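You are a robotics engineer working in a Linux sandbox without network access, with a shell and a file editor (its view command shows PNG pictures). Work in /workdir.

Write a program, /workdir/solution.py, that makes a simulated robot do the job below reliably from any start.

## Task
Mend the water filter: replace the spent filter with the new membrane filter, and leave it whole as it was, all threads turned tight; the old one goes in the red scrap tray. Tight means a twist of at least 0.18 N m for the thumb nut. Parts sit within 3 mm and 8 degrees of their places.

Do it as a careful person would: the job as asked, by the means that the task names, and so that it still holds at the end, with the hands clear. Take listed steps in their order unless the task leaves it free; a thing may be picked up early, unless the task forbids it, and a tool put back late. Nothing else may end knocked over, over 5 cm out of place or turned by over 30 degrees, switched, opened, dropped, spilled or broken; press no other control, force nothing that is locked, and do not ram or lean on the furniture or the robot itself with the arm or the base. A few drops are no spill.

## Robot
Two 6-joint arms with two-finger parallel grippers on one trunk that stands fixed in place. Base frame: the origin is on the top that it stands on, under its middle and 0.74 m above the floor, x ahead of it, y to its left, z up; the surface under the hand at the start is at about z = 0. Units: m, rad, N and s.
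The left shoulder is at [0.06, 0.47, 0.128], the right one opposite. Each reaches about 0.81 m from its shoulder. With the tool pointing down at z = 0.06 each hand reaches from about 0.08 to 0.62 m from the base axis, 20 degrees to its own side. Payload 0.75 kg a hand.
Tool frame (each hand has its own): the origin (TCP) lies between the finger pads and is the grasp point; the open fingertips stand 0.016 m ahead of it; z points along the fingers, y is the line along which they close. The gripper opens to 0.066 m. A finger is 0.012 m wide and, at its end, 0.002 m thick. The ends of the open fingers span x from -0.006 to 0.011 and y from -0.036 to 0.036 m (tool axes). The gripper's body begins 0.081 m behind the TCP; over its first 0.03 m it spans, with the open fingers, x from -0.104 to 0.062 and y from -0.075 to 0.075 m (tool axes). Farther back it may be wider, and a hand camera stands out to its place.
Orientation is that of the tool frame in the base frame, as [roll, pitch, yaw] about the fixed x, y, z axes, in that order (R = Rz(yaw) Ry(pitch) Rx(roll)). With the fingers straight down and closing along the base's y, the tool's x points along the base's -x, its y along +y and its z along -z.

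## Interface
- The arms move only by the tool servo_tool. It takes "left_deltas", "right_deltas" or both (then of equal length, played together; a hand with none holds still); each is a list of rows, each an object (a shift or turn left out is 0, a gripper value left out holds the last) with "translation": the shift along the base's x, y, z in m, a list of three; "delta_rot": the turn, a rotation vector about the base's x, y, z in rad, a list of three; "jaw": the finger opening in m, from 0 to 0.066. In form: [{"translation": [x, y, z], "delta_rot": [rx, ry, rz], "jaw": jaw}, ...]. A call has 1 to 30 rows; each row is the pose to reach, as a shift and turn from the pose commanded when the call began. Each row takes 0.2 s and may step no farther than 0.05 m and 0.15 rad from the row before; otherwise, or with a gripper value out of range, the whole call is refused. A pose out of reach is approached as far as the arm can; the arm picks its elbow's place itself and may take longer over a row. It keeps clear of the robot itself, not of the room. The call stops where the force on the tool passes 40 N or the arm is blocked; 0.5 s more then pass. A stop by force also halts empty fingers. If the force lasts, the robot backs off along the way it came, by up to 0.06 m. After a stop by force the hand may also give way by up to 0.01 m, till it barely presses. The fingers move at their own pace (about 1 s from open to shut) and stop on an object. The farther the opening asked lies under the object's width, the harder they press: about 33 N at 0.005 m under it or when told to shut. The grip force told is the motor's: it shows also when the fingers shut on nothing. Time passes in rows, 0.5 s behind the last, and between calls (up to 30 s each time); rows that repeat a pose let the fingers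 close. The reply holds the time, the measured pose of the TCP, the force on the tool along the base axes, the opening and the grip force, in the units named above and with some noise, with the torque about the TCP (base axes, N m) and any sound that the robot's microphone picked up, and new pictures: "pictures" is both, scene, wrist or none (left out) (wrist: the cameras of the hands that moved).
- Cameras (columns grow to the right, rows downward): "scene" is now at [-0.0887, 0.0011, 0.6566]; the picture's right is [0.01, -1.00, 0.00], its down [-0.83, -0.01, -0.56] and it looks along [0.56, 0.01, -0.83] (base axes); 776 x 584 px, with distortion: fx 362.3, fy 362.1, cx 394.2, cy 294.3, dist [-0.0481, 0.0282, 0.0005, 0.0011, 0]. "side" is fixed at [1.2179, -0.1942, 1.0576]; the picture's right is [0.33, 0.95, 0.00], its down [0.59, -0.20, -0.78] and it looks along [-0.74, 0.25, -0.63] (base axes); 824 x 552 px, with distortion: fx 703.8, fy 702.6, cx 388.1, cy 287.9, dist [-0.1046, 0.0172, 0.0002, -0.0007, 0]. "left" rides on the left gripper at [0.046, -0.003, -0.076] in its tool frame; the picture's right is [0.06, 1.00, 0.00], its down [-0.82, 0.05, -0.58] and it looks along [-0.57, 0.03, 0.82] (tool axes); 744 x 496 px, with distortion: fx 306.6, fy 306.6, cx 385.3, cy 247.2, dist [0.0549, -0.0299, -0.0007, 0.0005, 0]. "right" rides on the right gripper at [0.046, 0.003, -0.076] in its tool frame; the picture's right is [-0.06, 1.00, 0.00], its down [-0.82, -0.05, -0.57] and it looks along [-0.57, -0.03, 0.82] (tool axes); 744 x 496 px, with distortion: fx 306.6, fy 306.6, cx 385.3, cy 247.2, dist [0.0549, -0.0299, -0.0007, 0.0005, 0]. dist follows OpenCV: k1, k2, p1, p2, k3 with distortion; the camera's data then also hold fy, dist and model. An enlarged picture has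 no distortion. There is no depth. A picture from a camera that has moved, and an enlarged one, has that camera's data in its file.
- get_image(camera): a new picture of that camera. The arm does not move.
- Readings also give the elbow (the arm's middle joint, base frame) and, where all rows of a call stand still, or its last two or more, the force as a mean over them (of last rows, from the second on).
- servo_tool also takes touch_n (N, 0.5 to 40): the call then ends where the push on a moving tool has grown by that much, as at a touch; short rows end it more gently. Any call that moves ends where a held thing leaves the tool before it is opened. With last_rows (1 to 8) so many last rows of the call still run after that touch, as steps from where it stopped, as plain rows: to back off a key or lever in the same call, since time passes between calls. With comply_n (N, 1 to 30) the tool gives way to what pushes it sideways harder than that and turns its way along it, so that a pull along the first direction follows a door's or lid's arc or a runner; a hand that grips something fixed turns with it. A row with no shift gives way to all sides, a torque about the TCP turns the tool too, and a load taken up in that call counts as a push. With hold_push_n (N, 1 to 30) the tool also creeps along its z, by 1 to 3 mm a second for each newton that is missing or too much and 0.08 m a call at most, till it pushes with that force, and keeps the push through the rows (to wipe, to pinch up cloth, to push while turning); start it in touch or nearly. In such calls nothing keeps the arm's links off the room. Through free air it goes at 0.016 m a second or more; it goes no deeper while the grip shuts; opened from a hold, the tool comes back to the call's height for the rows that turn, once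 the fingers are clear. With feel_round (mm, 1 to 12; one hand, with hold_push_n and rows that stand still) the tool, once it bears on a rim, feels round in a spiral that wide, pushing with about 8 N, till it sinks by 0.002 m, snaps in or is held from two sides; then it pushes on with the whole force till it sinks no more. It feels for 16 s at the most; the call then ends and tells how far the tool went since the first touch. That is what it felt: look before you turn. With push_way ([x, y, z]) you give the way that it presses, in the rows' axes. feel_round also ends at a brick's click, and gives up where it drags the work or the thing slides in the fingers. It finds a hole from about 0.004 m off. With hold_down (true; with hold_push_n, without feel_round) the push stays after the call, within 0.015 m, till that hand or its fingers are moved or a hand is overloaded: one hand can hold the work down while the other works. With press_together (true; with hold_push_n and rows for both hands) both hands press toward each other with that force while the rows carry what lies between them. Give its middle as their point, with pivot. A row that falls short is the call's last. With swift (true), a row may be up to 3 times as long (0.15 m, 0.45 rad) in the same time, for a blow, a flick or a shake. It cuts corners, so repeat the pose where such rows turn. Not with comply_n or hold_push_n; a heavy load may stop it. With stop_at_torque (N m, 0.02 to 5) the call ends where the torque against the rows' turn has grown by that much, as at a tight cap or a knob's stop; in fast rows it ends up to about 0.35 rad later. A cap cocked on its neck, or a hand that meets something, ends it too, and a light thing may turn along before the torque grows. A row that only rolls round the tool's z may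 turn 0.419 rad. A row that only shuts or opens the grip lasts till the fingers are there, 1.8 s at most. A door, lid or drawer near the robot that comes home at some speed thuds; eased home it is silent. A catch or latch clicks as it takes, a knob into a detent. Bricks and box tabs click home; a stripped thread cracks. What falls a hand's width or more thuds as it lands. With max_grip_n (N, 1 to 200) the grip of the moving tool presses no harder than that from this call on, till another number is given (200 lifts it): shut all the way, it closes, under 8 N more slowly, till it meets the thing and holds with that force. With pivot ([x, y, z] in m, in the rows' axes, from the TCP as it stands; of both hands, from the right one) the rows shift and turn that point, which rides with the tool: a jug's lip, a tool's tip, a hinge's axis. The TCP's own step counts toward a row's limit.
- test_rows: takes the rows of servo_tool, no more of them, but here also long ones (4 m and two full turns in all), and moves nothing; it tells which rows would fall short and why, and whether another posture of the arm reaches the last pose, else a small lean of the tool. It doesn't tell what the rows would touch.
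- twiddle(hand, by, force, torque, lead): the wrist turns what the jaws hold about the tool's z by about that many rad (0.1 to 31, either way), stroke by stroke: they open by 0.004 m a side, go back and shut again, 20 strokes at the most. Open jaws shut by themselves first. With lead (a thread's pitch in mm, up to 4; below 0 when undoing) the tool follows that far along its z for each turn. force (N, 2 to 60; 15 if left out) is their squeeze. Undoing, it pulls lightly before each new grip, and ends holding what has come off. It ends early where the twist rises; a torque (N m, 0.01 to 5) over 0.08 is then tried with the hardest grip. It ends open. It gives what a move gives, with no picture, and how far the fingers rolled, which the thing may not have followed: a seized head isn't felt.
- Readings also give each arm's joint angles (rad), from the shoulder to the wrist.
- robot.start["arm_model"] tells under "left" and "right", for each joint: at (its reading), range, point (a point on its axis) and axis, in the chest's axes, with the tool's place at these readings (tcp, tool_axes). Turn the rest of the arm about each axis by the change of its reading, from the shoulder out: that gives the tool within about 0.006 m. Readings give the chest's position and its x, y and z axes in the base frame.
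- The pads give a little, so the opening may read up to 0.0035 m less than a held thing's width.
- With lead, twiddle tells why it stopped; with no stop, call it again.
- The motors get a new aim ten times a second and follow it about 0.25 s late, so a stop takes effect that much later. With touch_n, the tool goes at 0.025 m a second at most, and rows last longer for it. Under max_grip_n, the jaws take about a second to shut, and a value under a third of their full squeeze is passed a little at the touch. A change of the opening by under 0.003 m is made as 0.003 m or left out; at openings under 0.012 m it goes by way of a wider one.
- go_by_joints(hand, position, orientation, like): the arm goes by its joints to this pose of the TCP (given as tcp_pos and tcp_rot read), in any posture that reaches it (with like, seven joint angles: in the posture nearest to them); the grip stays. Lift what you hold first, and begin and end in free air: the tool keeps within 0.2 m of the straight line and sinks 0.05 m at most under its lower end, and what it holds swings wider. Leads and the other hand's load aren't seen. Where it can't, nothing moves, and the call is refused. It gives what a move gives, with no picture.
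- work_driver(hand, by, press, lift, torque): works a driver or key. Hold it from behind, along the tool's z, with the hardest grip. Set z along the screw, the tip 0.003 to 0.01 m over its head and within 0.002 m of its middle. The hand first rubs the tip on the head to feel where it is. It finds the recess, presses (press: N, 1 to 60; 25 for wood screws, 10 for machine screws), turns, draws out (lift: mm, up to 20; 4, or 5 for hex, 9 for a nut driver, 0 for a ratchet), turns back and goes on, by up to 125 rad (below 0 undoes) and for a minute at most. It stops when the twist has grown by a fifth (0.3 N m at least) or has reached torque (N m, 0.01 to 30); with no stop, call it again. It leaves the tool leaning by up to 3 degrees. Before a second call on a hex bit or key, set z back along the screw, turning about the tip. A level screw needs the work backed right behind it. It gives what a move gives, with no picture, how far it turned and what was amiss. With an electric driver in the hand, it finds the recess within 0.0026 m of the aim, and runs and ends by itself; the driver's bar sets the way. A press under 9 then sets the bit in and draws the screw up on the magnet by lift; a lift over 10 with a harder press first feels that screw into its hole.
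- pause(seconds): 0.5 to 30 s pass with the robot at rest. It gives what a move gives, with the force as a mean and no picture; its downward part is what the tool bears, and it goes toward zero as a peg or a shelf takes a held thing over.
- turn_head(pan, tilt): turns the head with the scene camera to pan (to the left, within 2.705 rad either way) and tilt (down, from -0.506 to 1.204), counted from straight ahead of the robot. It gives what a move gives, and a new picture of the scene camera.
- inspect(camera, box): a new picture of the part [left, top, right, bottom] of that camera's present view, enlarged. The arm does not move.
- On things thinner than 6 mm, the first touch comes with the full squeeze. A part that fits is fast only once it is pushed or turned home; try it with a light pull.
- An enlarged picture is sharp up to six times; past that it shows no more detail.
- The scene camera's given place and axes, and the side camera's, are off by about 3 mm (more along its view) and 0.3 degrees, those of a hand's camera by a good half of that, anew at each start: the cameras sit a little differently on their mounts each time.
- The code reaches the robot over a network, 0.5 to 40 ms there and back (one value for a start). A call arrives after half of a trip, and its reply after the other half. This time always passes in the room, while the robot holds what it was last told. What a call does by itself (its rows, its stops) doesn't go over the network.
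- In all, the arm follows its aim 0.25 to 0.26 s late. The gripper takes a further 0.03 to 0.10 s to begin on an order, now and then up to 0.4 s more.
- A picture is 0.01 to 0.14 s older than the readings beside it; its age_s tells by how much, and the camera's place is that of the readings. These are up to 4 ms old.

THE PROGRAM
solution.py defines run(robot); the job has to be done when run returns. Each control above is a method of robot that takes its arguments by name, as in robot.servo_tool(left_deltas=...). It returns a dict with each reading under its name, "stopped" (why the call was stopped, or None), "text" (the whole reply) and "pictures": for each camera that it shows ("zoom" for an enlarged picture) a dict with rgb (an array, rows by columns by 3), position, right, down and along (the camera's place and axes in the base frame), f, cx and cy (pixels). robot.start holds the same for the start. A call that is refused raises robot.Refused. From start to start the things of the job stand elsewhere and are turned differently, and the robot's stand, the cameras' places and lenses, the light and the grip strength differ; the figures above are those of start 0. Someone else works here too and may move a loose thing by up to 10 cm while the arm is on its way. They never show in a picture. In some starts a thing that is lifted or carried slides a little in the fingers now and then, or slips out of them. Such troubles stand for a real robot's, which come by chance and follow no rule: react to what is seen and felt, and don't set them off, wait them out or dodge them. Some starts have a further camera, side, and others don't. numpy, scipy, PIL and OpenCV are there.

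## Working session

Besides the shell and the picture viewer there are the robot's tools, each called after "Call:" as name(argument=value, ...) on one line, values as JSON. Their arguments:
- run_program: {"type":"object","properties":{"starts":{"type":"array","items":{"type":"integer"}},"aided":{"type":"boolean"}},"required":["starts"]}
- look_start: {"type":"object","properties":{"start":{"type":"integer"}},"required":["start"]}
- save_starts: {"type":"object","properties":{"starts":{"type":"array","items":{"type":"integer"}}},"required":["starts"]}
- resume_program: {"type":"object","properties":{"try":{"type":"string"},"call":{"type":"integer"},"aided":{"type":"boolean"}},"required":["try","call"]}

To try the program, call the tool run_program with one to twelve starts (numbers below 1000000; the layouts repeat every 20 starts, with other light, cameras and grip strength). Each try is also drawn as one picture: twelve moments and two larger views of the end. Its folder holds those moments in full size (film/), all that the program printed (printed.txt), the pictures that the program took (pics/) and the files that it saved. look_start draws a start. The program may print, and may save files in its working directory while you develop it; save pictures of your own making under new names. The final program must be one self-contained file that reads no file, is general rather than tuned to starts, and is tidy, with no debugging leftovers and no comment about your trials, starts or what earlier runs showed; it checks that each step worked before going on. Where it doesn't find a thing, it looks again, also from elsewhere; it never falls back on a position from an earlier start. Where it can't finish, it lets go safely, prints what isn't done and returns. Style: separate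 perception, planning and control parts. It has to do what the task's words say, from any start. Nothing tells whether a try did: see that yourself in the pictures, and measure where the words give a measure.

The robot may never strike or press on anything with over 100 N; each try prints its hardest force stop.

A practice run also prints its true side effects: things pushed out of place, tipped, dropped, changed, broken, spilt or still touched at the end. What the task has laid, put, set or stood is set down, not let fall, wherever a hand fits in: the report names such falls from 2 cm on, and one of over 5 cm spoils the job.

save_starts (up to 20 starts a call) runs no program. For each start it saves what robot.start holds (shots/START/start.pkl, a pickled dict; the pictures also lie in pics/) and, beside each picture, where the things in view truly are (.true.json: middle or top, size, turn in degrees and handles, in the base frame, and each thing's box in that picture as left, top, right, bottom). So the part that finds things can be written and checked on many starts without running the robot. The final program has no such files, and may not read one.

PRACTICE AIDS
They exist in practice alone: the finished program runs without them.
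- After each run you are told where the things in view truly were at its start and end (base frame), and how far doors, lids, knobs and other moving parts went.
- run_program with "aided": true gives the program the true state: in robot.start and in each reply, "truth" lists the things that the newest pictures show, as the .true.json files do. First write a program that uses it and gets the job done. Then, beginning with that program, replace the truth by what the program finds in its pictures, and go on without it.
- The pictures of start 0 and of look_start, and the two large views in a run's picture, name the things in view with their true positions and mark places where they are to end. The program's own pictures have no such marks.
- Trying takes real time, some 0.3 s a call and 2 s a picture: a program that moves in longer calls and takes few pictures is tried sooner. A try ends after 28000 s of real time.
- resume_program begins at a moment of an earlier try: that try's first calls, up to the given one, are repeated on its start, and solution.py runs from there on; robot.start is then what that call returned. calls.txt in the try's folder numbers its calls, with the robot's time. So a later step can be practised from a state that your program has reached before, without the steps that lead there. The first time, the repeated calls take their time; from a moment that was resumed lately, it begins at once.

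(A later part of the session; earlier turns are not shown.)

Call:
run_program(starts=[144,145,146,147,148,149,150,151,152,153,154,155])

```text
start 144: the program ran to its end; ended at 981 s after 669 calls; force stops 0; side effects: none; picture: runs/031_start144/film.png
truly, at the start (base frame, m): sediment filter middle [0.32, 0.04, 0.098], turned -90.0 degrees; carbon filter middle [0.32, -0.023, 0.098], turned -90.0 degrees; new membrane filter middle [0.31, -0.315, 0.084], turned -90.0 degrees; polishing filter middle [0.32, -0.149, 0.098], turned -90.0 degrees; clamp bar middle [0.32, -0.055, 0.153], turned -90.0 degrees; thumb nut middle [0.32, 0.095, 0.166], turned -90.0 degrees; pipe link middle [0.32, 0.008, 0.175], turned -90.0 degrees; thumb nut middle [0.32, -0.205, 0.166], turned -90.0 degrees; pipe link middle [0.32, -0.118, 0.175], turned -90.0 degrees; spent filter middle [0.32, -0.086, 0.098], turned -90.0 degrees; filter scrap top [0.31, 0.213, 0.013], turned -90.0 degrees; filter rack middle [0.32, -0.055, 0.093], turned -90.0 degrees; red scrap tray middle [0.31, 0.213, 0.027], turned -90.0 degrees; blue kit board middle [0.31, -0.055, 0.012], turned -90.0 degrees; filter leaflet middle [0.575, 0.299, 0.133], turned -88.0 degrees
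truly, at the end (base frame, m): sediment filter middle [0.321, 0.04, 0.098], turned -90.0 degrees; carbon filter middle [0.321, -0.023, 0.098], turned -90.0 degrees; new membrane filter middle [0.321, -0.086, 0.098], turned -91.0 degrees; polishing filter middle [0.321, -0.149, 0.098], turned -90.0 degrees; clamp bar middle [0.322, -0.054, 0.153], turned -90.0 degrees; thumb nut middle [0.322, 0.096, 0.166], turned -75.0 degrees; pipe link middle [0.321, 0.009, 0.175], turned -90.0 degrees; thumb nut middle [0.321, -0.204, 0.166], turned -166.0 degrees; pipe link middle [0.321, -0.117, 0.175], turned -90.0 degrees; spent filter middle [0.308, 0.217, 0.088], turned -91.0 degrees; filter scrap top [0.31, 0.213, 0.013], turned -90.0 degrees; red scrap tray middle [0.31, 0.213, 0.027], turned -90.0 degrees; filter leaflet middle [0.575, 0.299, 0.133], turned -88.0 degrees; filter rack middle [0.321, -0.054, 0.093], turned -90.0 degrees; blue kit board middle [0.31, -0.055, 0.012], turned -90.0 degrees
The right thumb nut is tight: 0.33 N m.
The left thumb nut is tight: 0.33 N m.
The water filter is mended.

start 145: the program ran to its end; ended at 975 s after 688 calls; force stops 0; side effects: none; picture: runs/031_start145/film.png
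truly, at the start (base frame, m): sediment filter middle [0.32, 0.09, 0.098], turned -90.0 degrees; carbon filter middle [0.32, 0.027, 0.098], turned -90.0 degrees; new membrane filter middle [0.31, -0.265, 0.084], turned -90.0 degrees; polishing filter middle [0.32, -0.099, 0.098], turned -90.0 degrees; clamp bar middle [0.32, -0.005, 0.153], turned -90.0 degrees; thumb nut middle [0.32, 0.145, 0.166], turned -90.0 degrees; pipe link middle [0.32, 0.058, 0.175], turned -90.0 degrees; thumb nut middle [0.32, -0.155, 0.166], turned -90.0 degrees; pipe link middle [0.32, -0.068, 0.175], turned -90.0 degrees; spent filter middle [0.32, -0.036, 0.098], turned -90.0 degrees; filter scrap top [0.31, 0.263, 0.013], turned -90.0 degrees; filter rack middle [0.32, -0.005, 0.093], turned -90.0 degrees; red scrap tray middle [0.31, 0.263, 0.027], turned -90.0 degrees; blue kit board middle [0.31, -0.005, 0.012], turned -90.0 degrees; filter leaflet middle [0.574, 0.324, 0.133], turned -92.0 degrees
truly, at the end (base frame, m): sediment filter middle [0.321, 0.089, 0.098], turned -90.0 degrees; carbon filter middle [0.321, 0.026, 0.098], turned -90.0 degrees; new membrane filter middle [0.32, -0.038, 0.098], turned -90.0 degrees; polishing filter middle [0.321, -0.1, 0.098], turned -90.0 degrees; clamp bar middle [0.322, -0.007, 0.153], turned -90.0 degrees; thumb nut middle [0.321, 0.144, 0.166], turned -60.0 degrees; pipe link middle [0.321, 0.057, 0.175], turned -90.0 degrees; thumb nut middle [0.32, -0.156, 0.166], turned -179.0 degrees; pipe link middle [0.321, -0.069, 0.175], turned -89.0 degrees; spent filter middle [0.308, 0.264, 0.088], turned -90.0 degrees; filter scrap top [0.31, 0.263, 0.013], turned -90.0 degrees; red scrap tray middle [0.31, 0.263, 0.027], turned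 -90.0 degrees; filter leaflet middle [0.574, 0.324, 0.133], turned -92.0 degrees
The right thumb nut is tight: 0.36 N m.
The left thumb nut is tight: 0.34 N m.
The water filter is mended.

start 146: the program ran to its end; ended at 1017 s after 719 calls; force stops 0; side effects: none; picture: runs/031_start146/film.png
truly, at the start (base frame, m): sediment filter middle [0.32, 0.09, 0.098], turned -90.0 degrees; carbon filter middle [0.32, 0.027, 0.098], turned -90.0 degrees; new membrane filter middle [0.31, -0.265, 0.084], turned -90.0 degrees; polishing filter middle [0.32, -0.099, 0.098], turned -90.0 degrees; clamp bar middle [0.32, -0.005, 0.153], turned -90.0 degrees; thumb nut middle [0.32, 0.145, 0.166], turned -90.0 degrees; pipe link middle [0.32, 0.058, 0.175], turned -90.0 degrees; thumb nut middle [0.32, -0.155, 0.166], turned -90.0 degrees; pipe link middle [0.32, -0.068, 0.175], turned -90.0 degrees; spent filter middle [0.32, -0.036, 0.098], turned -90.0 degrees; filter scrap top [0.31, 0.263, 0.013], turned -90.0 degrees; filter rack middle [0.32, -0.005, 0.093], turned -90.0 degrees; red scrap tray middle [0.31, 0.263, 0.027], turned -90.0 degrees; blue kit board middle [0.31, -0.005, 0.012], turned -90.0 degrees; filter leaflet middle [0.575, 0.345, 0.133], turned -93.0 degrees
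truly, at the end (base frame, m): sediment filter middle [0.321, 0.091, 0.098], turned -90.0 degrees; carbon filter middle [0.321, 0.028, 0.098], turned -90.0 degrees; new membrane filter middle [0.321, -0.036, 0.098], turned -90.0 degrees; polishing filter middle [0.321, -0.098, 0.098], turned -90.0 degrees; clamp bar middle [0.322, -0.005, 0.153], turned -90.0 degrees; thumb nut middle [0.321, 0.146, 0.166], turned -64.0 degrees; pipe link middle [0.321, 0.059, 0.175], turned -90.0 degrees; thumb nut middle [0.321, -0.154, 0.166], turned -173.0 degrees; pipe link middle [0.321, -0.067, 0.175], turned -90.0 degrees; spent filter middle [0.309, 0.266, 0.088], turned -92.0 degrees; filter scrap top [0.31, 0.263, 0.013], turned -90.0 degrees; red scrap tray middle [0.31, 0.263, 0.027], turned -90.0 degrees; filter leaflet middle [0.575, 0.345, 0.133], turned -93.0 degrees
While trying to put the spent filter in the scrap tray: the fingers do not get down round the spent filter.
The right thumb nut is tight: 0.33 N m.
The left thumb nut is tight: 0.35 N m.
The water filter is mended.

start 147: the program ran to its end; ended at 992 s after 683 calls; force stops 0; side effects: none; picture: runs/031_start147/film.png
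truly, at the start (base frame, m): sediment filter middle [0.32, 0.09, 0.098], turned -90.0 degrees; carbon filter middle [0.32, 0.027, 0.098], turned -90.0 degrees; new membrane filter middle [0.31, -0.265, 0.084], turned -90.0 degrees; polishing filter middle [0.32, -0.099, 0.098], turned -90.0 degrees; clamp bar middle [0.32, -0.005, 0.153], turned -90.0 degrees; thumb nut middle [0.32, 0.145, 0.166], turned -90.0 degrees; pipe link middle [0.32, 0.058, 0.175], turned -90.0 degrees; thumb nut middle [0.32, -0.155, 0.166], turned -90.0 degrees; pipe link middle [0.32, -0.068, 0.175], turned -90.0 degrees; spent filter middle [0.32, -0.036, 0.098], turned -90.0 degrees; filter scrap top [0.31, 0.263, 0.013], turned -90.0 degrees; filter rack middle [0.32, -0.005, 0.093], turned -90.0 degrees; blue kit board middle [0.31, -0.005, 0.012], turned -90.0 degrees; red scrap tray middle [0.31, 0.263, 0.027], turned -90.0 degrees
truly, at the end (base frame, m): sediment filter middle [0.322, 0.089, 0.098], turned -90.0 degrees; carbon filter middle [0.322, 0.026, 0.098], turned -90.0 degrees; new membrane filter middle [0.321, -0.038, 0.098], turned -89.0 degrees; polishing filter middle [0.321, -0.1, 0.098], turned -90.0 degrees; clamp bar middle [0.322, -0.006, 0.153], turned -90.0 degrees; thumb nut middle [0.322, 0.144, 0.166], turned -160.0 degrees; pipe link middle [0.322, 0.057, 0.175], turned -90.0 degrees; thumb nut middle [0.321, -0.156, 0.166], turned -176.0 degrees; pipe link middle [0.322, -0.069, 0.175], turned -90.0 degrees; spent filter middle [0.308, 0.265, 0.088], turned -91.0 degrees; filter scrap top [0.311, 0.263, 0.013], turned -90.0 degrees; red scrap tray middle [0.311, 0.263, 0.027], turned -90.0 degrees; filter leaflet middle [0.568, 0.344, 0.133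], turned -91.0 degrees
The right thumb nut is tight: 0.37 N m.
While trying to screw the left thumb nut tight: the left arm was stopped in row 3 (left hand): the held thing left the tool; the commanded pose is now the measured one.
The left thumb nut is tight: 0.35 N m.
The water filter is mended.

start 148: the program ran to its end; ended at 1019 s after 693 calls; force stops 0; side effects: none; picture: runs/031_start148/film.png
truly, at the start (base frame, m): sediment filter middle [0.32, 0.09, 0.098], turned -90.0 degrees; carbon filter middle [0.32, 0.027, 0.098], turned -90.0 degrees; new membrane filter middle [0.358, -0.29, 0.084], turned -23.0 degrees; polishing filter middle [0.32, -0.099, 0.098], turned -90.0 degrees; clamp bar middle [0.32, -0.005, 0.153], turned -90.0 degrees; thumb nut middle [0.32, 0.145, 0.166], turned -90.0 degrees; pipe link middle [0.32, 0.058, 0.175], turned -90.0 degrees; thumb nut middle [0.32, -0.155, 0.166], turned -90.0 degrees; pipe link middle [0.32, -0.068, 0.175], turned -90.0 degrees; spent filter middle [0.32, -0.036, 0.098], turned -90.0 degrees; filter scrap top [0.31, 0.263, 0.013], turned -90.0 degrees; filter rack middle [0.32, -0.005, 0.093], turned -90.0 degrees; blue kit board middle [0.31, -0.005, 0.012], turned -90.0 degrees; red scrap tray middle [0.31, 0.263, 0.027], turned -90.0 degrees; filter leaflet middle [0.581, 0.314, 0.133], turned -90.0 degrees
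truly, at the end (base frame, m): sediment filter middle [0.321, 0.089, 0.098], turned -90.0 degrees; carbon filter middle [0.321, 0.026, 0.098], turned -90.0 degrees; new membrane filter middle [0.32, -0.038, 0.098], turned -90.0 degrees; polishing filter middle [0.32, -0.1, 0.098], turned -90.0 degrees; clamp bar middle [0.321, -0.005, 0.153], turned -90.0 degrees; thumb nut middle [0.321, 0.144, 0.166], turned -61.0 degrees; pipe link middle [0.321, 0.057, 0.175], turned -90.0 degrees; thumb nut middle [0.32, -0.156, 0.166], turned -180.0 degrees; pipe link middle [0.32, -0.069, 0.175], turned -90.0 degrees; spent filter middle [0.307, 0.263, 0.088], turned -90.0 degrees; filter scrap top [0.31, 0.263, 0.013], turned -90.0 degrees; red scrap tray middle [0.31, 0.263, 0.027], turned -90.0 degrees; filter leaflet middle [0.581, 0.314, 0.133], turned -90.0 degrees
The right thumb nut is tight: 0.31 N m.
The left thumb nut is tight: 0.36 N m.
The water filter is mended.

start 149: the program ran to its end; ended at 1022 s after 704 calls; force stops 0; side effects: none; picture: runs/031_start149/film.png
truly, at the start (base frame, m): sediment filter middle [0.32, 0.09, 0.098], turned -90.0 degrees; carbon filter middle [0.32, 0.027, 0.098], turned -90.0 degrees; new membrane filter middle [0.31, -0.265, 0.084], turned -90.0 degrees; polishing filter middle [0.32, -0.099, 0.098], turned -90.0 degrees; clamp bar middle [0.32, -0.005, 0.153], turned -90.0 degrees; thumb nut middle [0.32, 0.145, 0.166], turned -90.0 degrees; pipe link middle [0.32, 0.058, 0.175], turned -90.0 degrees; thumb nut middle [0.32, -0.155, 0.166], turned -90.0 degrees; pipe link middle [0.32, -0.068, 0.175], turned -90.0 degrees; spent filter middle [0.32, -0.036, 0.098], turned -90.0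 degrees; filter scrap top [0.31, 0.263, 0.013], turned -90.0 degrees; filter rack middle [0.32, -0.005, 0.093], turned -90.0 degrees; blue kit board middle [0.31, -0.005, 0.012], turned -90.0 degrees; red scrap tray middle [0.31, 0.263, 0.027], turned -90.0 degrees; filter leaflet middle [0.574, 0.324, 0.133], turned -89.0 degrees
truly, at the end (base frame, m): sediment filter middle [0.321, 0.09, 0.098], turned -90.0 degrees; carbon filter middle [0.321, 0.027, 0.098], turned -90.0 degrees; new membrane filter middle [0.321, -0.037, 0.098], turned -89.0 degrees; polishing filter middle [0.321, -0.099, 0.098], turned -90.0 degrees; clamp bar middle [0.321, -0.005, 0.153], turned -90.0 degrees; thumb nut middle [0.322, 0.145, 0.166], turned -76.0 degrees; pipe link middle [0.321, 0.058, 0.175], turned -90.0 degrees; thumb nut middle [0.321, -0.155, 0.166], turned -151.0 degrees; pipe link middle [0.321, -0.068, 0.175], turned -90.0 degrees; spent filter middle [0.31, 0.264, 0.088], turned -90.0 degrees; filter scrap top [0.31, 0.263, 0.013], turned -90.0 degrees; red scrap tray middle [0.31, 0.263, 0.027], turned -90.0 degrees; filter leaflet middle [0.574, 0.324, 0.133], turned -89.0 degrees
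The right thumb nut is tight: 0.33 N m.
The left thumb nut is tight: 0.32 N m.
While trying to push the left pipe link on: the left pipe link is not seen in its place.
While trying to push the left pipe link on: the left hand has no free way to [0.315 0.059 0.225].
The water filter is mended.

start 150: the program ran to its end; ended at 1011 s after 702 calls; force stops 0; side effects: none; picture: runs/031_start150/film.png
truly, at the start (base frame, m): sediment filter middle [0.32, 0.09, 0.098], turned -90.0 degrees; carbon filter middle [0.32, 0.027, 0.098], turned -90.0 degrees; new membrane filter middle [0.31, -0.265, 0.084], turned -90.0 degrees; polishing filter middle [0.32, -0.099, 0.098], turned -90.0 degrees; clamp bar middle [0.32, -0.005, 0.153], turned -90.0 degrees; thumb nut middle [0.32, 0.145, 0.166], turned -90.0 degrees; pipe link middle [0.32, 0.058, 0.175], turned -90.0 degrees; thumb nut middle [0.32, -0.155, 0.166], turned -90.0 degrees; pipe link middle [0.32, -0.068, 0.175], turned -90.0 degrees; spent filter middle [0.32, -0.036, 0.098], turned -90.0 degrees; filter scrap top [0.31, 0.263, 0.013], turned -90.0 degrees; filter rack middle [0.32, -0.005, 0.093], turned -90.0 degrees; blue kit board middle [0.31, -0.005, 0.012], turned -90.0 degrees; red scrap tray middle [0.31, 0.263, 0.027], turned -90.0 degrees
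truly, at the end (base frame, m): sediment filter middle [0.321, 0.09, 0.098], turned -90.0 degrees; carbon filter middle [0.321, 0.027, 0.098], turned -90.0 degrees; new membrane filter middle [0.322, -0.036, 0.098], turned -90.0 degrees; polishing filter middle [0.321, -0.099, 0.098], turned -90.0 degrees; clamp bar middle [0.321, -0.005, 0.153], turned -90.0 degrees; thumb nut middle [0.321, 0.145, 0.166], turned -59.0 degrees; pipe link middle [0.321, 0.058, 0.175], turned -90.0 degrees; thumb nut middle [0.321, -0.155, 0.166], turned -179.0 degrees; pipe link middle [0.321, -0.068, 0.175], turned -90.0 degrees; spent filter middle [0.307, 0.264, 0.088], turned -91.0 degrees; filter scrap top [0.311, 0.263, 0.013], turned -90.0 degrees; red scrap tray middle [0.311, 0.263, 0.027], turned -90.0 degrees; filter leaflet middle [0.572, 0.347, 0.133], turned -89.0 degrees
The right thumb nut is tight: 0.32 N m.
The left thumb nut is tight: 0.32 N m.
The water filter is mended.

start 151: the program ran to its end; ended at 1023 s after 706 calls; force stops 0; side effects: none; picture: runs/031_start151/film.png
truly, at the start (base frame, m): sediment filter middle [0.27, 0.09, 0.098], turned -90.0 degrees; carbon filter middle [0.27, 0.027, 0.098], turned -90.0 degrees; new membrane filter middle [0.301, -0.22, 0.084], turned -17.0 degrees; polishing filter middle [0.27, -0.099, 0.098], turned -90.0 degrees; clamp bar middle [0.27, -0.005, 0.153], turned -90.0 degrees; thumb nut middle [0.27, 0.145, 0.166], turned -90.0 degrees; pipe link middle [0.27, 0.058, 0.175], turned -90.0 degrees; thumb nut middle [0.27, -0.155, 0.166], turned -90.0 degrees; pipe link middle [0.27, -0.068, 0.175], turned -90.0 degrees; spent filter middle [0.27, -0.036, 0.098], turned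 -90.0 degrees; filter scrap top [0.26, 0.263, 0.013], turned -90.0 degrees; filter rack middle [0.27, -0.005, 0.093], turned -90.0 degrees; blue kit board middle [0.26, -0.005, 0.012], turned -90.0 degrees; red scrap tray middle [0.26, 0.263, 0.027], turned -90.0 degrees; filter leaflet middle [0.521, 0.328, 0.133], turned -90.0 degrees
truly, at the end (base frame, m): sediment filter middle [0.271, 0.09, 0.098], turned -90.0 degrees; carbon filter middle [0.271, 0.027, 0.098], turned -90.0 degrees; new membrane filter middle [0.27, -0.037, 0.098], turned -91.0 degrees; polishing filter middle [0.271, -0.099, 0.098], turned -90.0 degrees; clamp bar middle [0.271, -0.005, 0.153], turned -90.0 degrees; thumb nut middle [0.271, 0.145, 0.166], turned -75.0 degrees; pipe link middle [0.271, 0.058, 0.175], turned -90.0 degrees; thumb nut middle [0.271, -0.155, 0.166], turned 165.0 degrees; pipe link middle [0.271, -0.068, 0.175], turned -89.0 degrees; spent filter middle [0.258, 0.264, 0.088], turned -90.0 degrees; filter scrap top [0.261, 0.263, 0.013], turned -90.0 degrees; red scrap tray middle [0.261, 0.263, 0.027], turned -90.0 degrees; filter leaflet middle [0.521, 0.328, 0.133], turned -90.0 degrees
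The right thumb nut is tight: 0.33 N m.
The left thumb nut is tight: 0.33 N m.
The water filter is mended.

start 152: the program ran to its end; ended at 985 s after 687 calls; force stops 0; side effects: none; picture: runs/031_start152/film.png
truly, at the start (base frame, m): sediment filter middle [0.32, 0.09, 0.098], turned -90.0 degrees; carbon filter middle [0.32, 0.027, 0.098], turned -90.0 degrees; new membrane filter middle [0.31, -0.265, 0.084], turned -90.0 degrees; polishing filter middle [0.32, -0.099, 0.098], turned -90.0 degrees; clamp bar middle [0.32, -0.005, 0.153], turned -90.0 degrees; thumb nut middle [0.32, 0.145, 0.166], turned -90.0 degrees; pipe link middle [0.32, 0.058, 0.175], turned -90.0 degrees; thumb nut middle [0.32, -0.155, 0.166], turned -90.0 degrees; pipe link middle [0.32, -0.068, 0.175], turned -90.0 degrees; spent filter middle [0.32, -0.036, 0.098], turned -90.0 degrees; filter scrap top [0.31, 0.263, 0.013], turned -90.0 degrees; filter rack middle [0.32, -0.005, 0.093], turned -90.0 degrees; blue kit board middle [0.31, -0.005, 0.012], turned -90.0 degrees; red scrap tray middle [0.31, 0.263, 0.027], turned -90.0 degrees; filter leaflet middle [0.57, 0.321, 0.133], turned -91.0 degrees
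truly, at the end (base frame, m): sediment filter middle [0.321, 0.09, 0.098], turned -90.0 degrees; carbon filter middle [0.321, 0.027, 0.098], turned -90.0 degrees; new membrane filter middle [0.321, -0.037, 0.098], turned -89.0 degrees; polishing filter middle [0.321, -0.099, 0.098], turned -90.0 degrees; clamp bar middle [0.321, -0.006, 0.153], turned -90.0 degrees; thumb nut middle [0.321, 0.145, 0.166], turned -75.0 degrees; pipe link middle [0.321, 0.058, 0.175], turned -90.0 degrees; thumb nut middle [0.321, -0.155, 0.166], turned -164.0 degrees; pipe link middle [0.321, -0.068, 0.175], turned -90.0 degrees; spent filter middle [0.309, 0.263, 0.088], turned -90.0 degrees; filter scrap top [0.31, 0.263, 0.013], turned -90.0 degrees; red scrap tray middle [0.31, 0.263, 0.027], turned -90.0 degrees; filter leaflet middle [0.57, 0.321, 0.133], turned -91.0 degrees
The right thumb nut is tight: 0.34 N m.
The left thumb nut is tight: 0.35 N m.
The water filter is mended.

start 153: the program ran to its end; ended at 606 s after 344 calls; force stops 0; side effects: none; picture: runs/031_start153/film.png
truly, at the start (base frame, m): sediment filter middle [0.27, 0.09, 0.098], turned -90.0 degrees; carbon filter middle [0.27, 0.027, 0.098], turned -90.0 degrees; new membrane filter middle [0.26, -0.265, 0.084], turned -90.0 degrees; polishing filter middle [0.27, -0.099, 0.098], turned -90.0 degrees; clamp bar middle [0.27, -0.005, 0.153], turned -90.0 degrees; thumb nut middle [0.27, 0.145, 0.166], turned -90.0 degrees; pipe link middle [0.27, 0.058, 0.175], turned -90.0 degrees; thumb nut middle [0.27, -0.155, 0.166], turned -90.0 degrees; pipe link middle [0.27, -0.068, 0.175], turned -90.0 degrees; spent filter middle [0.27, -0.036, 0.098], turned -90.0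 degrees; filter scrap top [0.26, 0.263, 0.013], turned -90.0 degrees; filter rack middle [0.27, -0.005, 0.093], turned -90.0 degrees; blue kit board middle [0.26, -0.005, 0.012], turned -90.0 degrees; red scrap tray middle [0.26, 0.263, 0.027], turned -90.0 degrees; filter leaflet middle [0.525, 0.335, 0.133], turned -87.0 degrees
truly, at the end (base frame, m): sediment filter middle [0.27, 0.089, 0.098], turned -90.0 degrees; carbon filter middle [0.27, 0.026, 0.098], turned -90.0 degrees; new membrane filter middle [0.269, -0.038, 0.098], turned -93.0 degrees; polishing filter middle [0.27, -0.1, 0.098], turned -90.0 degrees; clamp bar middle [0.161, -0.026, 0.014], turned -83.0 degrees; thumb nut middle [0.298, 0.405, 0.009], turned -44.0 degrees; pipe link middle [0.12, 0.188, 0.026], turned -90.0 degrees; thumb nut middle [0.297, -0.416, 0.009], turned -160.0 degrees; pipe link middle [0.14, -0.277, 0.026], turned -90.0 degrees; spent filter middle [0.258, 0.265, 0.088], turned -90.0 degrees; filter scrap top [0.26, 0.263, 0.013], turned -90.0 degrees; red scrap tray middle [0.26, 0.263, 0.027], turned -90.0 degrees; filter leaflet middle [0.525, 0.335, 0.133], turned -87.0 degrees
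While trying to put the clamp bar back: the clamp bar is not seen in its place.
While trying to put the clamp bar back: the right hand has no free way to [ 0.16  -0.022  0.069].
While trying to put the clamp bar back: the right hand has no free way to [ 0.16  -0.022  0.069].
While trying to put the clamp bar back: the right hand has no free way to [ 0.16  -0.022  0.069].
While trying to put the clamp bar back: the right hand has no free way to [ 0.16  -0.022  0.069].
While trying to put the clamp bar back: the right hand has no free way to [ 0.16  -0.022  0.069].
Not done: put the clamp bar back; put the right thumb nut on; screw the right thumb nut tight; put the left thumb nut on; screw the left thumb nut tight; push the left pipe link on; push the right pipe link on; clear the hands.

start 154: the program ran to its end; ended at 1026 s after 716 calls; force stops 0; side effects: none; picture: runs/031_start154/film.png
truly, at the start (base frame, m): sediment filter middle [0.32, 0.09, 0.098], turned -90.0 degrees; carbon filter middle [0.32, 0.027, 0.098], turned -90.0 degrees; new membrane filter middle [0.31, -0.265, 0.084], turned -90.0 degrees; polishing filter middle [0.32, -0.099, 0.098], turned -90.0 degrees; clamp bar middle [0.32, -0.005, 0.153], turned -90.0 degrees; thumb nut middle [0.32, 0.145, 0.166], turned -90.0 degrees; pipe link middle [0.32, 0.058, 0.175], turned -90.0 degrees; thumb nut middle [0.32, -0.155, 0.166], turned -90.0 degrees; pipe link middle [0.32, -0.068, 0.175], turned -90.0 degrees; spent filter middle [0.32, -0.036, 0.098], turned -90.0 degrees; filter scrap top [0.31, 0.263, 0.013], turned -90.0 degrees; filter rack middle [0.32, -0.005, 0.093], turned -90.0 degrees; red scrap tray middle [0.31, 0.263, 0.027], turned -90.0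 degrees; blue kit board middle [0.31, -0.005, 0.012], turned -90.0 degrees; filter leaflet middle [0.578, 0.325, 0.133], turned -93.0 degrees
truly, at the end (base frame, m): sediment filter middle [0.321, 0.09, 0.098], turned -90.0 degrees; carbon filter middle [0.321, 0.027, 0.098], turned -90.0 degrees; new membrane filter middle [0.32, -0.037, 0.098], turned -91.0 degrees; polishing filter middle [0.321, -0.099, 0.098], turned -90.0 degrees; clamp bar middle [0.32, -0.004, 0.153], turned -90.0 degrees; thumb nut middle [0.322, 0.145, 0.166], turned -58.0 degrees; pipe link middle [0.321, 0.058, 0.175], turned -91.0 degrees; thumb nut middle [0.32, -0.155, 0.166], turned 179.0 degrees; pipe link middle [0.321, -0.068, 0.175], turned -90.0 degrees; spent filter middle [0.308, 0.267, 0.088], turned -91.0 degrees; filter scrap top [0.31, 0.263, 0.013], turned -90.0 degrees; red scrap tray middle [0.31, 0.263, 0.027], turned -90.0 degrees; filter leaflet middle [0.578, 0.325, 0.133], turned -93.0 degrees
The right thumb nut is tight: 0.33 N m.
The left thumb nut is tight: 0.32 N m.
The water filter is mended.

start 155: the program ran to its end; ended at 1041 s after 716 calls; force stops 0; side effects: none; picture: runs/031_start155/film.png
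truly, at the start (base frame, m): sediment filter middle [0.32, 0.09, 0.098], turned -90.0 degrees; carbon filter middle [0.32, 0.027, 0.098], turned -90.0 degrees; new membrane filter middle [0.31, -0.265, 0.084], turned -90.0 degrees; polishing filter middle [0.32, -0.099, 0.098], turned -90.0 degrees; clamp bar middle [0.32, -0.005, 0.153], turned -90.0 degrees; thumb nut middle [0.32, 0.145, 0.166], turned -90.0 degrees; pipe link middle [0.32, 0.058, 0.175], turned -90.0 degrees; thumb nut middle [0.32, -0.155, 0.166], turned -90.0 degrees; pipe link middle [0.32, -0.068, 0.175], turned -90.0 degrees; spent filter middle [0.32, -0.036, 0.098], turned -90.0 degrees; filter scrap top [0.31, 0.263, 0.013], turned -90.0 degrees; filter rack middle [0.32, -0.005, 0.093], turned -90.0 degrees; blue kit board middle [0.31, -0.005, 0.012], turned -90.0 degrees; red scrap tray middle [0.31, 0.263, 0.027], turned -90.0 degrees
truly, at the end (base frame, m): sediment filter middle [0.321, 0.09, 0.098], turned -90.0 degrees; carbon filter middle [0.321, 0.027, 0.098], turned -90.0 degrees; new membrane filter middle [0.321, -0.036, 0.098], turned -89.0 degrees; polishing filter middle [0.322, -0.098, 0.098], turned -90.0 degrees; clamp bar middle [0.322, -0.004, 0.153], turned -90.0 degrees; thumb nut middle [0.321, 0.146, 0.166], turned -60.0 degrees; pipe link middle [0.321, 0.059, 0.175], turned -90.0 degrees; thumb nut middle [0.322, -0.154, 0.166], turned -167.0 degrees; pipe link middle [0.322, -0.067, 0.175], turned -89.0 degrees; spent filter middle [0.307, 0.266, 0.088], turned -90.0 degrees; filter scrap top [0.31, 0.263, 0.013], turned -90.0 degrees; red scrap tray middle [0.31, 0.263, 0.027], turned -90.0 degrees; filter leaflet middle [0.574, 0.34, 0.133], turned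 -89.0 degrees
While trying to lift the clamp bar off: the right arm was stopped in row 5 (right hand): the held thing left the tool; the commanded pose is now the measured one.
The right thumb nut is tight: 0.34 N m.
The left thumb nut is tight: 0.33 N m.
The water filter is mended.
```

View /workdir/runs/031_start153/film.png

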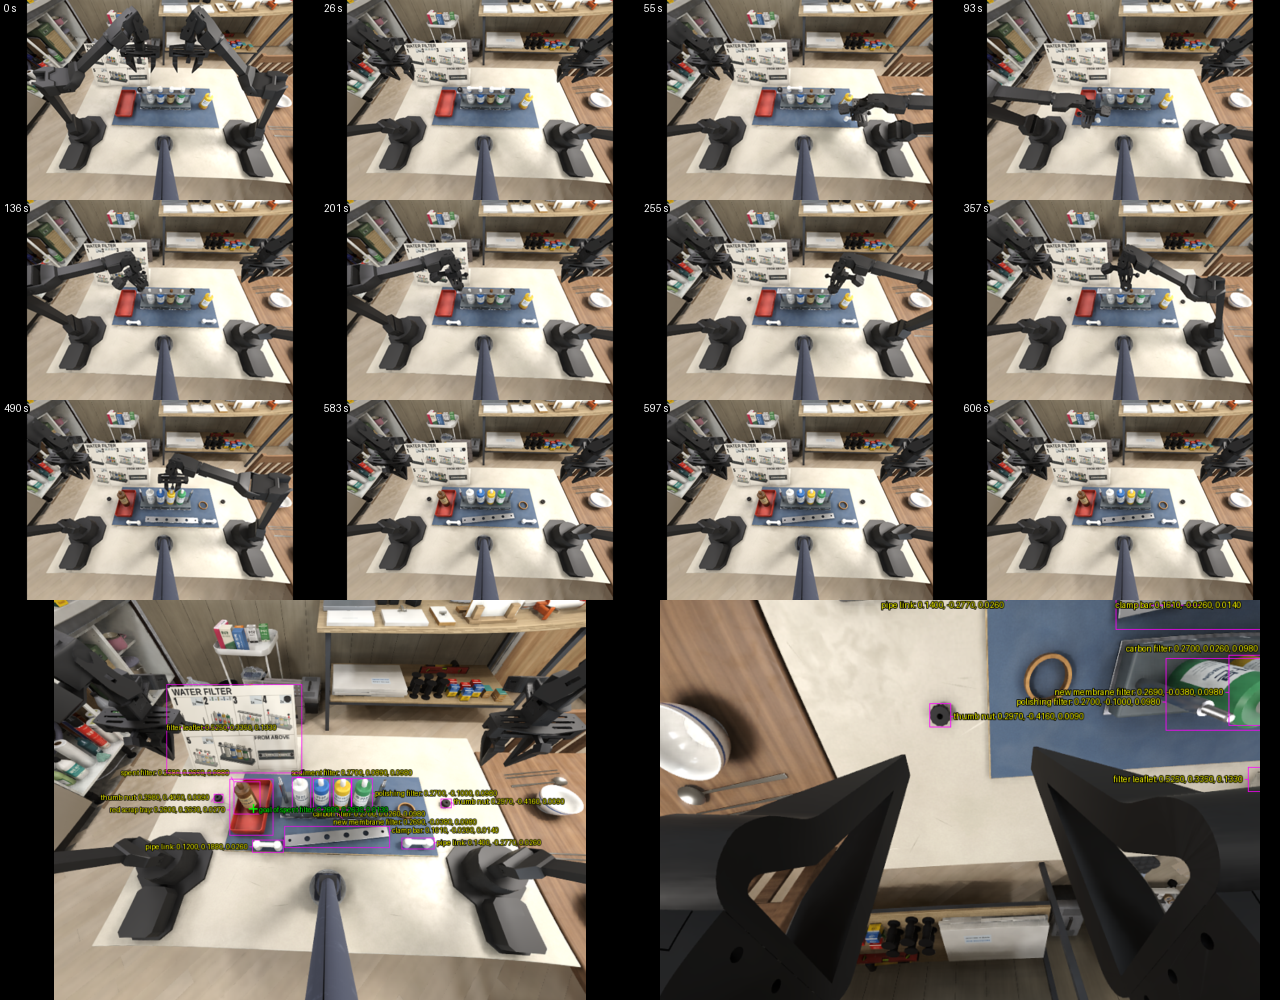

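```bash
cd /workdir; cat src/f_plan.py
```

```text
# ======================================================================================
# Planning: grips, free ways, and places to put parts down
# ======================================================================================

PAD, FINGERTIPS = np.array([0.0025, 0.0, 0.009]), np.array([0.0037, 0.0, 0.0163])
FINGER_ROOM = 0.016
HOVER = 0.045
TRAVEL_SPEED, TRAVEL_ROOM = 0.13, 0.015


def keep_outs(scene):
    """The robot's own mast and shoulders, and the leaflet that leans back beyond the board."""
    robot = mast_foot_solids() + [Round([(0.04, 0), (0.04, 0.8)], "hidden", pose((0.015, 0, 0)), False)]
    robot += [Round([(0.10, 0), (0.10, 0.2)], "hidden", pose((0.06, 0.47 * sign, 0)), False) for sign in (-1, 1)]
    beyond = Hull([(MAT_SIZE[0] / 2 + x, y, z) for x, z in ((0.005, 0), (0.165, 0.28), (0.6, 0.28), (0.6, 0))
                   for y in (-0.8, 0.8)], "hidden", False)
    return [Body("robot", robot), Body("beyond the board", [beyond], scene.board.place)]


def ground_of(scene):
    """The table, with the board on it."""
    return Body("ground", [block(3, 3, -0.1, 0, "hidden", traced=False), *scene.board.solids], scene.board.place)


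def across(first, second, height):
    """The upright frame midway between two points, with its y along the line to the first."""
    middle, line = (first + second) / 2, first - second
    return upright((*middle[:2], height), np.arctan2(-line[0], line[1]))


def lift_of(part):
    """How far a part is lifted to be clear of its seat."""
    return max(HOVER, part.entry.height - part.seat[2, 3] + 0.025)


def drawn_back(tool, distance):
    """The tool, shifted upwards in the plane of its fingers."""
    closing = tool[:3, 1]
    return shifted(tool, distance * unit(EZ - closing * closing[2]))


class Groping:
    """Where to feel next for a seat that is not quite where it is seen; each miss rules some places out.
    A place is a shift along x and y, and the shift that a turn gives to the part's openings."""

    def __init__(self, entry):
        self.entry = entry
        spread = np.outer(np.linspace(0.3, 1.5, 400), [1, 1, 0.6 * (entry.span > 0)]) * MM
        self.places = np.random.default_rng(0).normal(size=spread.shape) * spread
        self.odds = np.ones(len(spread))
        self.scale = np.array([1, 1, entry.span])

    def enters(self, tried):
        x, y, spin = np.moveaxis(np.abs(tried[..., None, :] - self.places), -1, 0)
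        return 1 / (1 + (np.hypot(x + spin, y) / self.entry.play) ** 4)

    def next_step(self):
        x, y, spin = self.places[np.argmax(self.enters(self.places) @ self.odds)]
        return np.array([x, y, 0, 0, 0, spin / (self.entry.span or 1)])

    def missed(self, step):
        self.odds *= 1 - 0.8 * self.enters(step[[0, 1, 5]] * self.scale)


class Planner:
    def __init__(self, scene, arm):
        self.scene, self.arm = scene, arm
        self.rack_points = scene.rack.skin()
        self.gripper = Body("gripper", gripper_solids())
        self.gripper_points = self.gripper.skin(0.02)

    def load(self, opening, part=None, hold=None):
        """What moves with the tool, as bodies in the tool's frame."""
        bodies = [Body("hand", gripper_solids() + finger_bulk(opening))]
        return bodies + ([Body(part.name, part.solids, hold)] if part else [])

    def clearance(self, tools, load, without=(), ground=True, also=()):
        """The least distance from the load to anything else, for each pose of the tool."""
        things = [part for part in self.scene.parts if part.state in (FITTED, LOOSE) and part not in without]
        things += also
        points = np.vstack([apply(self.scene.rack.place, self.rack_points)]
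                           + [apply(part.place, part.points) for part in things]
                           + [apply(arm.pose, self.gripper_points) for arm in self.scene.arms if arm is not self.arm])
        corners = np.vstack([apply(body.place, body.skin(0.04)) for body in load])
        walls = keep_outs(self.scene) + [ground_of(self.scene)] * ground
        least = []
        for tool in tools:
            near = apply(inverse(tool), points[norm(points - tool[:3, 3]) < 0.25])
            least.append(min([body.distance(near).min(initial=1.0) for body in load]
                             + [wall.distance(apply(tool, corners)).min() for wall in walls]))
        return np.array(least)

    def reaches(self, tool, lift=0.0, bend=FAIR_BEND):
        return all(self.arm.chain.posture(raised(tool, height), bend=bend) is not None for height in {lift, 0.0})

    def inwards(self, tool):
        return unit((self.arm.chain.points[BASE] - tool[:3, 3]) * (1, 1, 0))

    def outward_heading(self, point):
        """The heading at which the wrist need not roll."""
        return float(np.arctan2(*(point - self.arm.chain.points[BASE])[1::-1]))

    def within_reach(self, tool):
        """The pose, drawn towards the shoulder as far as is needed to reach it."""
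        nearer = (shifted(tool, self.inwards(tool) * distance) for distance in np.arange(0, 0.12, 0.015))
        return next(filter(self.reaches, nearer), tool)

    def way_out(self, loaded):
        """A pose above the present one, or None. Where the reach ends the hand leans; a loaded one only a little."""
        tool = self.arm.pose
        axis = np.cross(EZ, self.inwards(tool))
        if loaded:
            options = [(raised(tool, HOVER * share), lean)
                       for share, lean in ((1, 0), (1, 4), (0.6, 0), (1, 8), (0.3, 0))]
        else:
            options = [(drawn_back(tool, HOVER), lean) for lean in range(0, 30, 4)]
        goals = (nudged(goal, np.r_[0, 0, 0, axis * lean * DEG]) for goal, lean in options)
        return next(filter(self.reaches, goals), None)

    def grip(self, part, places, heading, awkward=False):
        """The tool's pose in the part's frame that serves at all these places, or None. It leans as little
        as it can, and at the last place its camera looks as nearly along the heading as it can."""
        ways = np.arange(0, 360, 15) if part.round else (90, 270)
        leans = np.arange(-60, 65, 5) if awkward else np.arange(-35, 40, 5)
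        sways = np.arange(-60, 70, 10) if awkward and part.grasp.pipe else [0]
        options = []
        for way, lean, sway in grid(ways, leans, sways) * DEG:
            rotation = turn(EY * sway) @ pointing_down(way) @ turn(-EY * lean)
            grip = pose(EZ * part.grasp.height, rotation) @ pose(EZ * (-2 * MM if sway else part.grasp.depth) - PAD)
            askew = abs(np.arcsin((places[0] @ grip)[2, 1]))
            astray = abs(wrapped(heading_of(places[-1] @ grip) - heading))
            cost = abs(lean) + 0.05 * (lean < 0) + 2 * askew + 0.2 * astray
            options += [(cost, EASY_BEND, grip), (cost + 0.2, FAIR_BEND, grip)]
        load = self.load(part.grasp.width + FINGER_ROOM)
        for _, bend, grip in sorted(options, key=lambda option: option[0]):
            tools = [place @ grip for place in places]
            if all(self.reaches(tool, lift_of(part), bend) for tool in tools) and self.roomy(tools, load, part):
                return grip
        return None

    def roomy(self, tools, load, part):
        """Whether the gripper's body has room at these poses and above them, and the fingers just above them."""
        corners = np.vstack([apply(tool, solid.corners) for solid in load[0].solids for tool in tools])
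        return (ground_of(self.scene).distance(corners).min() > -3 * MM
                and self.scene.ring().distance(corners).min() > 2 * MM
                and self.clearance(tools + [drawn_back(tool, HOVER) for tool in tools], [self.gripper]).min() > 0.008
                and self.clearance([drawn_back(tool, 0.008) for tool in tools], load, [part], False).min() > 0.002)

    def slides(self, bar):
        """The shifts, shortest first, that take the bar over the top it lies on to where it can be gripped."""
        scene = self.scene
        things = scene.bodies([bar]) + keep_outs(scene)
        outline = apply(raised(bar.place, MM), bar.points[::8])
        gaps = lambda shift: np.array([thing.distance(outline + shift).min() for thing in things])
        least = np.minimum(gaps(0) - 0.5 * MM, 8 * MM)
        tool = bar.place @ pose(EZ * bar.grasp.height, pointing_down(np.pi / 2)) @ pose(-PAD)
        shifts = grid(np.arange(-14, 15) * 0.005, np.arange(-6, 7) * 0.03, [0])
        for shift in sorted(shifts, key=lambda shift: norm(shift * (1, 0.5, 0))):
            if ((scene.mat_margin(bar.centre + shift) > 0.015) == (bar.place[2, 3] > MAT_TOP / 2)
                    and self.clearance([shifted(tool, shift)], [self.gripper], [bar])[0] > 0.016
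                    and all(np.all(gaps(shift * share) > least) for share in (0.25, 0.5, 0.75, 1))):
                yield shift

    def hook(self, bar, shift):
        """The tool's pose in the bar's frame, with the shut fingertips at a hole, that serves for this shift."""
        around = np.arange(0, 360, 45) * DEG
        options = grid(SLOT_YS, around, around, np.arange(0, 40, 5) * DEG)
        for y, heading, way, lean in sorted(options, key=lambda option: option[3] + 3 * abs(option[0])):
            rotation = turn(lean * turn(EZ * way)[:, 0]) @ pointing_down(heading)
            hook = pose((0, y, BAR_SIZE[2]), rotation) @ pose(-FINGERTIPS)
            tools = [bar.place @ hook, shifted(bar.place @ hook, shift)]
            if all(self.reaches(tool, HOVER) for tool in tools) and self.roomy(tools, self.load(0), bar):
                return hook
        return None

    def route(self, goal, load):
        """Joint angles that take the load to the goal: straight, over the top, or in front of the rack."""
        start = self.arm.pose
        room = min(TRAVEL_ROOM, 0.75 * self.clearance([start, goal], load).min())
        if room < -1 * MM:
            raise Trouble(f"the {self.arm.side} hand is not free to travel")
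        options = [[goal]]
        for rise in (-1.0, 0.0, 0.03, 0.06, 0.10, 0.15, 0.20):
            height = max(start[2, 3], goal[2, 3]) + rise
            high = [self.within_reach(raised(tool, max(height - tool[2, 3], 0))) for tool in (start, goal)]
            options += [[high[0], goal], [high[1], goal], high + [goal]]
            options += [[high[0], pose(at[:3, 3], like[:3, :3]), high[1], goal] for at, like in (high, high[::-1])]
            for lane in self.scene.rack.place[0, 3] - np.array([0.072, 0.10, 0.13]):
                ahead = [shifted(tool, EX * min(lane - tool[0, 3], 0)) for tool in high]
                options += [[high[0], *ahead, high[1], goal], [high[0], ahead[0], high[1], goal],
                            [high[0], ahead[1], high[1], goal]]
        known = {}
        length = lambda stops: sum(0.03 * (step > MM) + step for step in
                                   norm(np.diff([tool[:3, 3] for tool in [start] + stops], axis=0)))
        for stops in sorted(options, key=length):
            path = [(start, self.arm.joints)]
            for stop in stops:
                if stop is not goal and norm(difference(stop, path[-1][0])) < MM:
                    continue
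                key = (path[-1][0].round(5).tobytes(), stop.round(5).tobytes())
                if key not in known:
                    line = self.arm.path_to(stop, TRAVEL_SPEED, path[-1])
                    clear = line and self.clearance([tool for tool, _ in line], load).min() >= room
                    known[key] = line if clear else None
                if known[key] is None:
                    break
                path += known[key] + known[key][-1:] * (stop is not goal)
            else:
                return [joints for _, joints in path[1:]]
        raise Trouble(f"the {self.arm.side} hand has no free way to {goal[:3, 3].round(3)}")

    def viewpoint(self, point, headings, load):
        """A free pose of the tool from which its camera looks down at a point, along one of these headings."""
        for height, back in ((0.06, 0.04), (0.06, 0.01), (0.12, 0.04), (0.20, 0.06)):
            for heading in headings:
                tool = pose(point + EZ * height, pointing_down(heading)) @ pose(EX * back)
                if self.reaches(tool) and self.clearance([tool], load)[0] > TRAVEL_ROOM:
                    return tool
        raise Trouble(f"the {self.arm.side} hand has no view of {point.round(3)}")

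    def parking(self, part, grip, taken=()):
        """A free place for a part where this grip can set it down; 'taken' are things yet to be put down."""
        scene = self.scene
        liked = apply(scene.rack.place, part.lay_by)
        others = [scene.rack, scene.ring(), *taken, *scene.loose(), *keep_outs(scene)]
        outline = part.points[::max(len(part.points) // 60, 1)]
        options = []
        for x, y, spin in grid(np.arange(-0.24, 0.06, 0.01), np.arange(-0.45, 0.46, 0.01),
                               [0] if part is scene.bar else [0, -np.pi / 2, np.pi / 2, np.pi]):
            place = scene.board.place @ upright((x, y, 0), spin - heading_of(grip) * part.round)
            margins = scene.mat_margin(apply(place, outline))
            if margins.min() > 0.006 or margins.max() < -0.025:
                place[2, 3] = MAT_TOP * (margins.min() > 0)
                hard_to_see = margins.min() < 0 and part.material != "black"
                options.append((norm(place[:2, 3] - liked[:2]) + 0.01 * abs(spin) + 0.12 * hard_to_see, place))
        load = self.load(part.grasp.width + FINGER_ROOM)
        for _, place in sorted(options, key=lambda option: option[0]):
            points, tool = apply(place, outline), place @ grip
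            if (all(thing.distance(points).min() > 0.018 for thing in others)
                    and self.reaches(tool, 2 * HOVER, EASY_BEND)
                    and self.clearance([tool, drawn_back(tool, HOVER)], load, ground=False, also=taken).min() > 0.014):
                return place
        raise Trouble(f"there is no room to put the {part.name} down")
```

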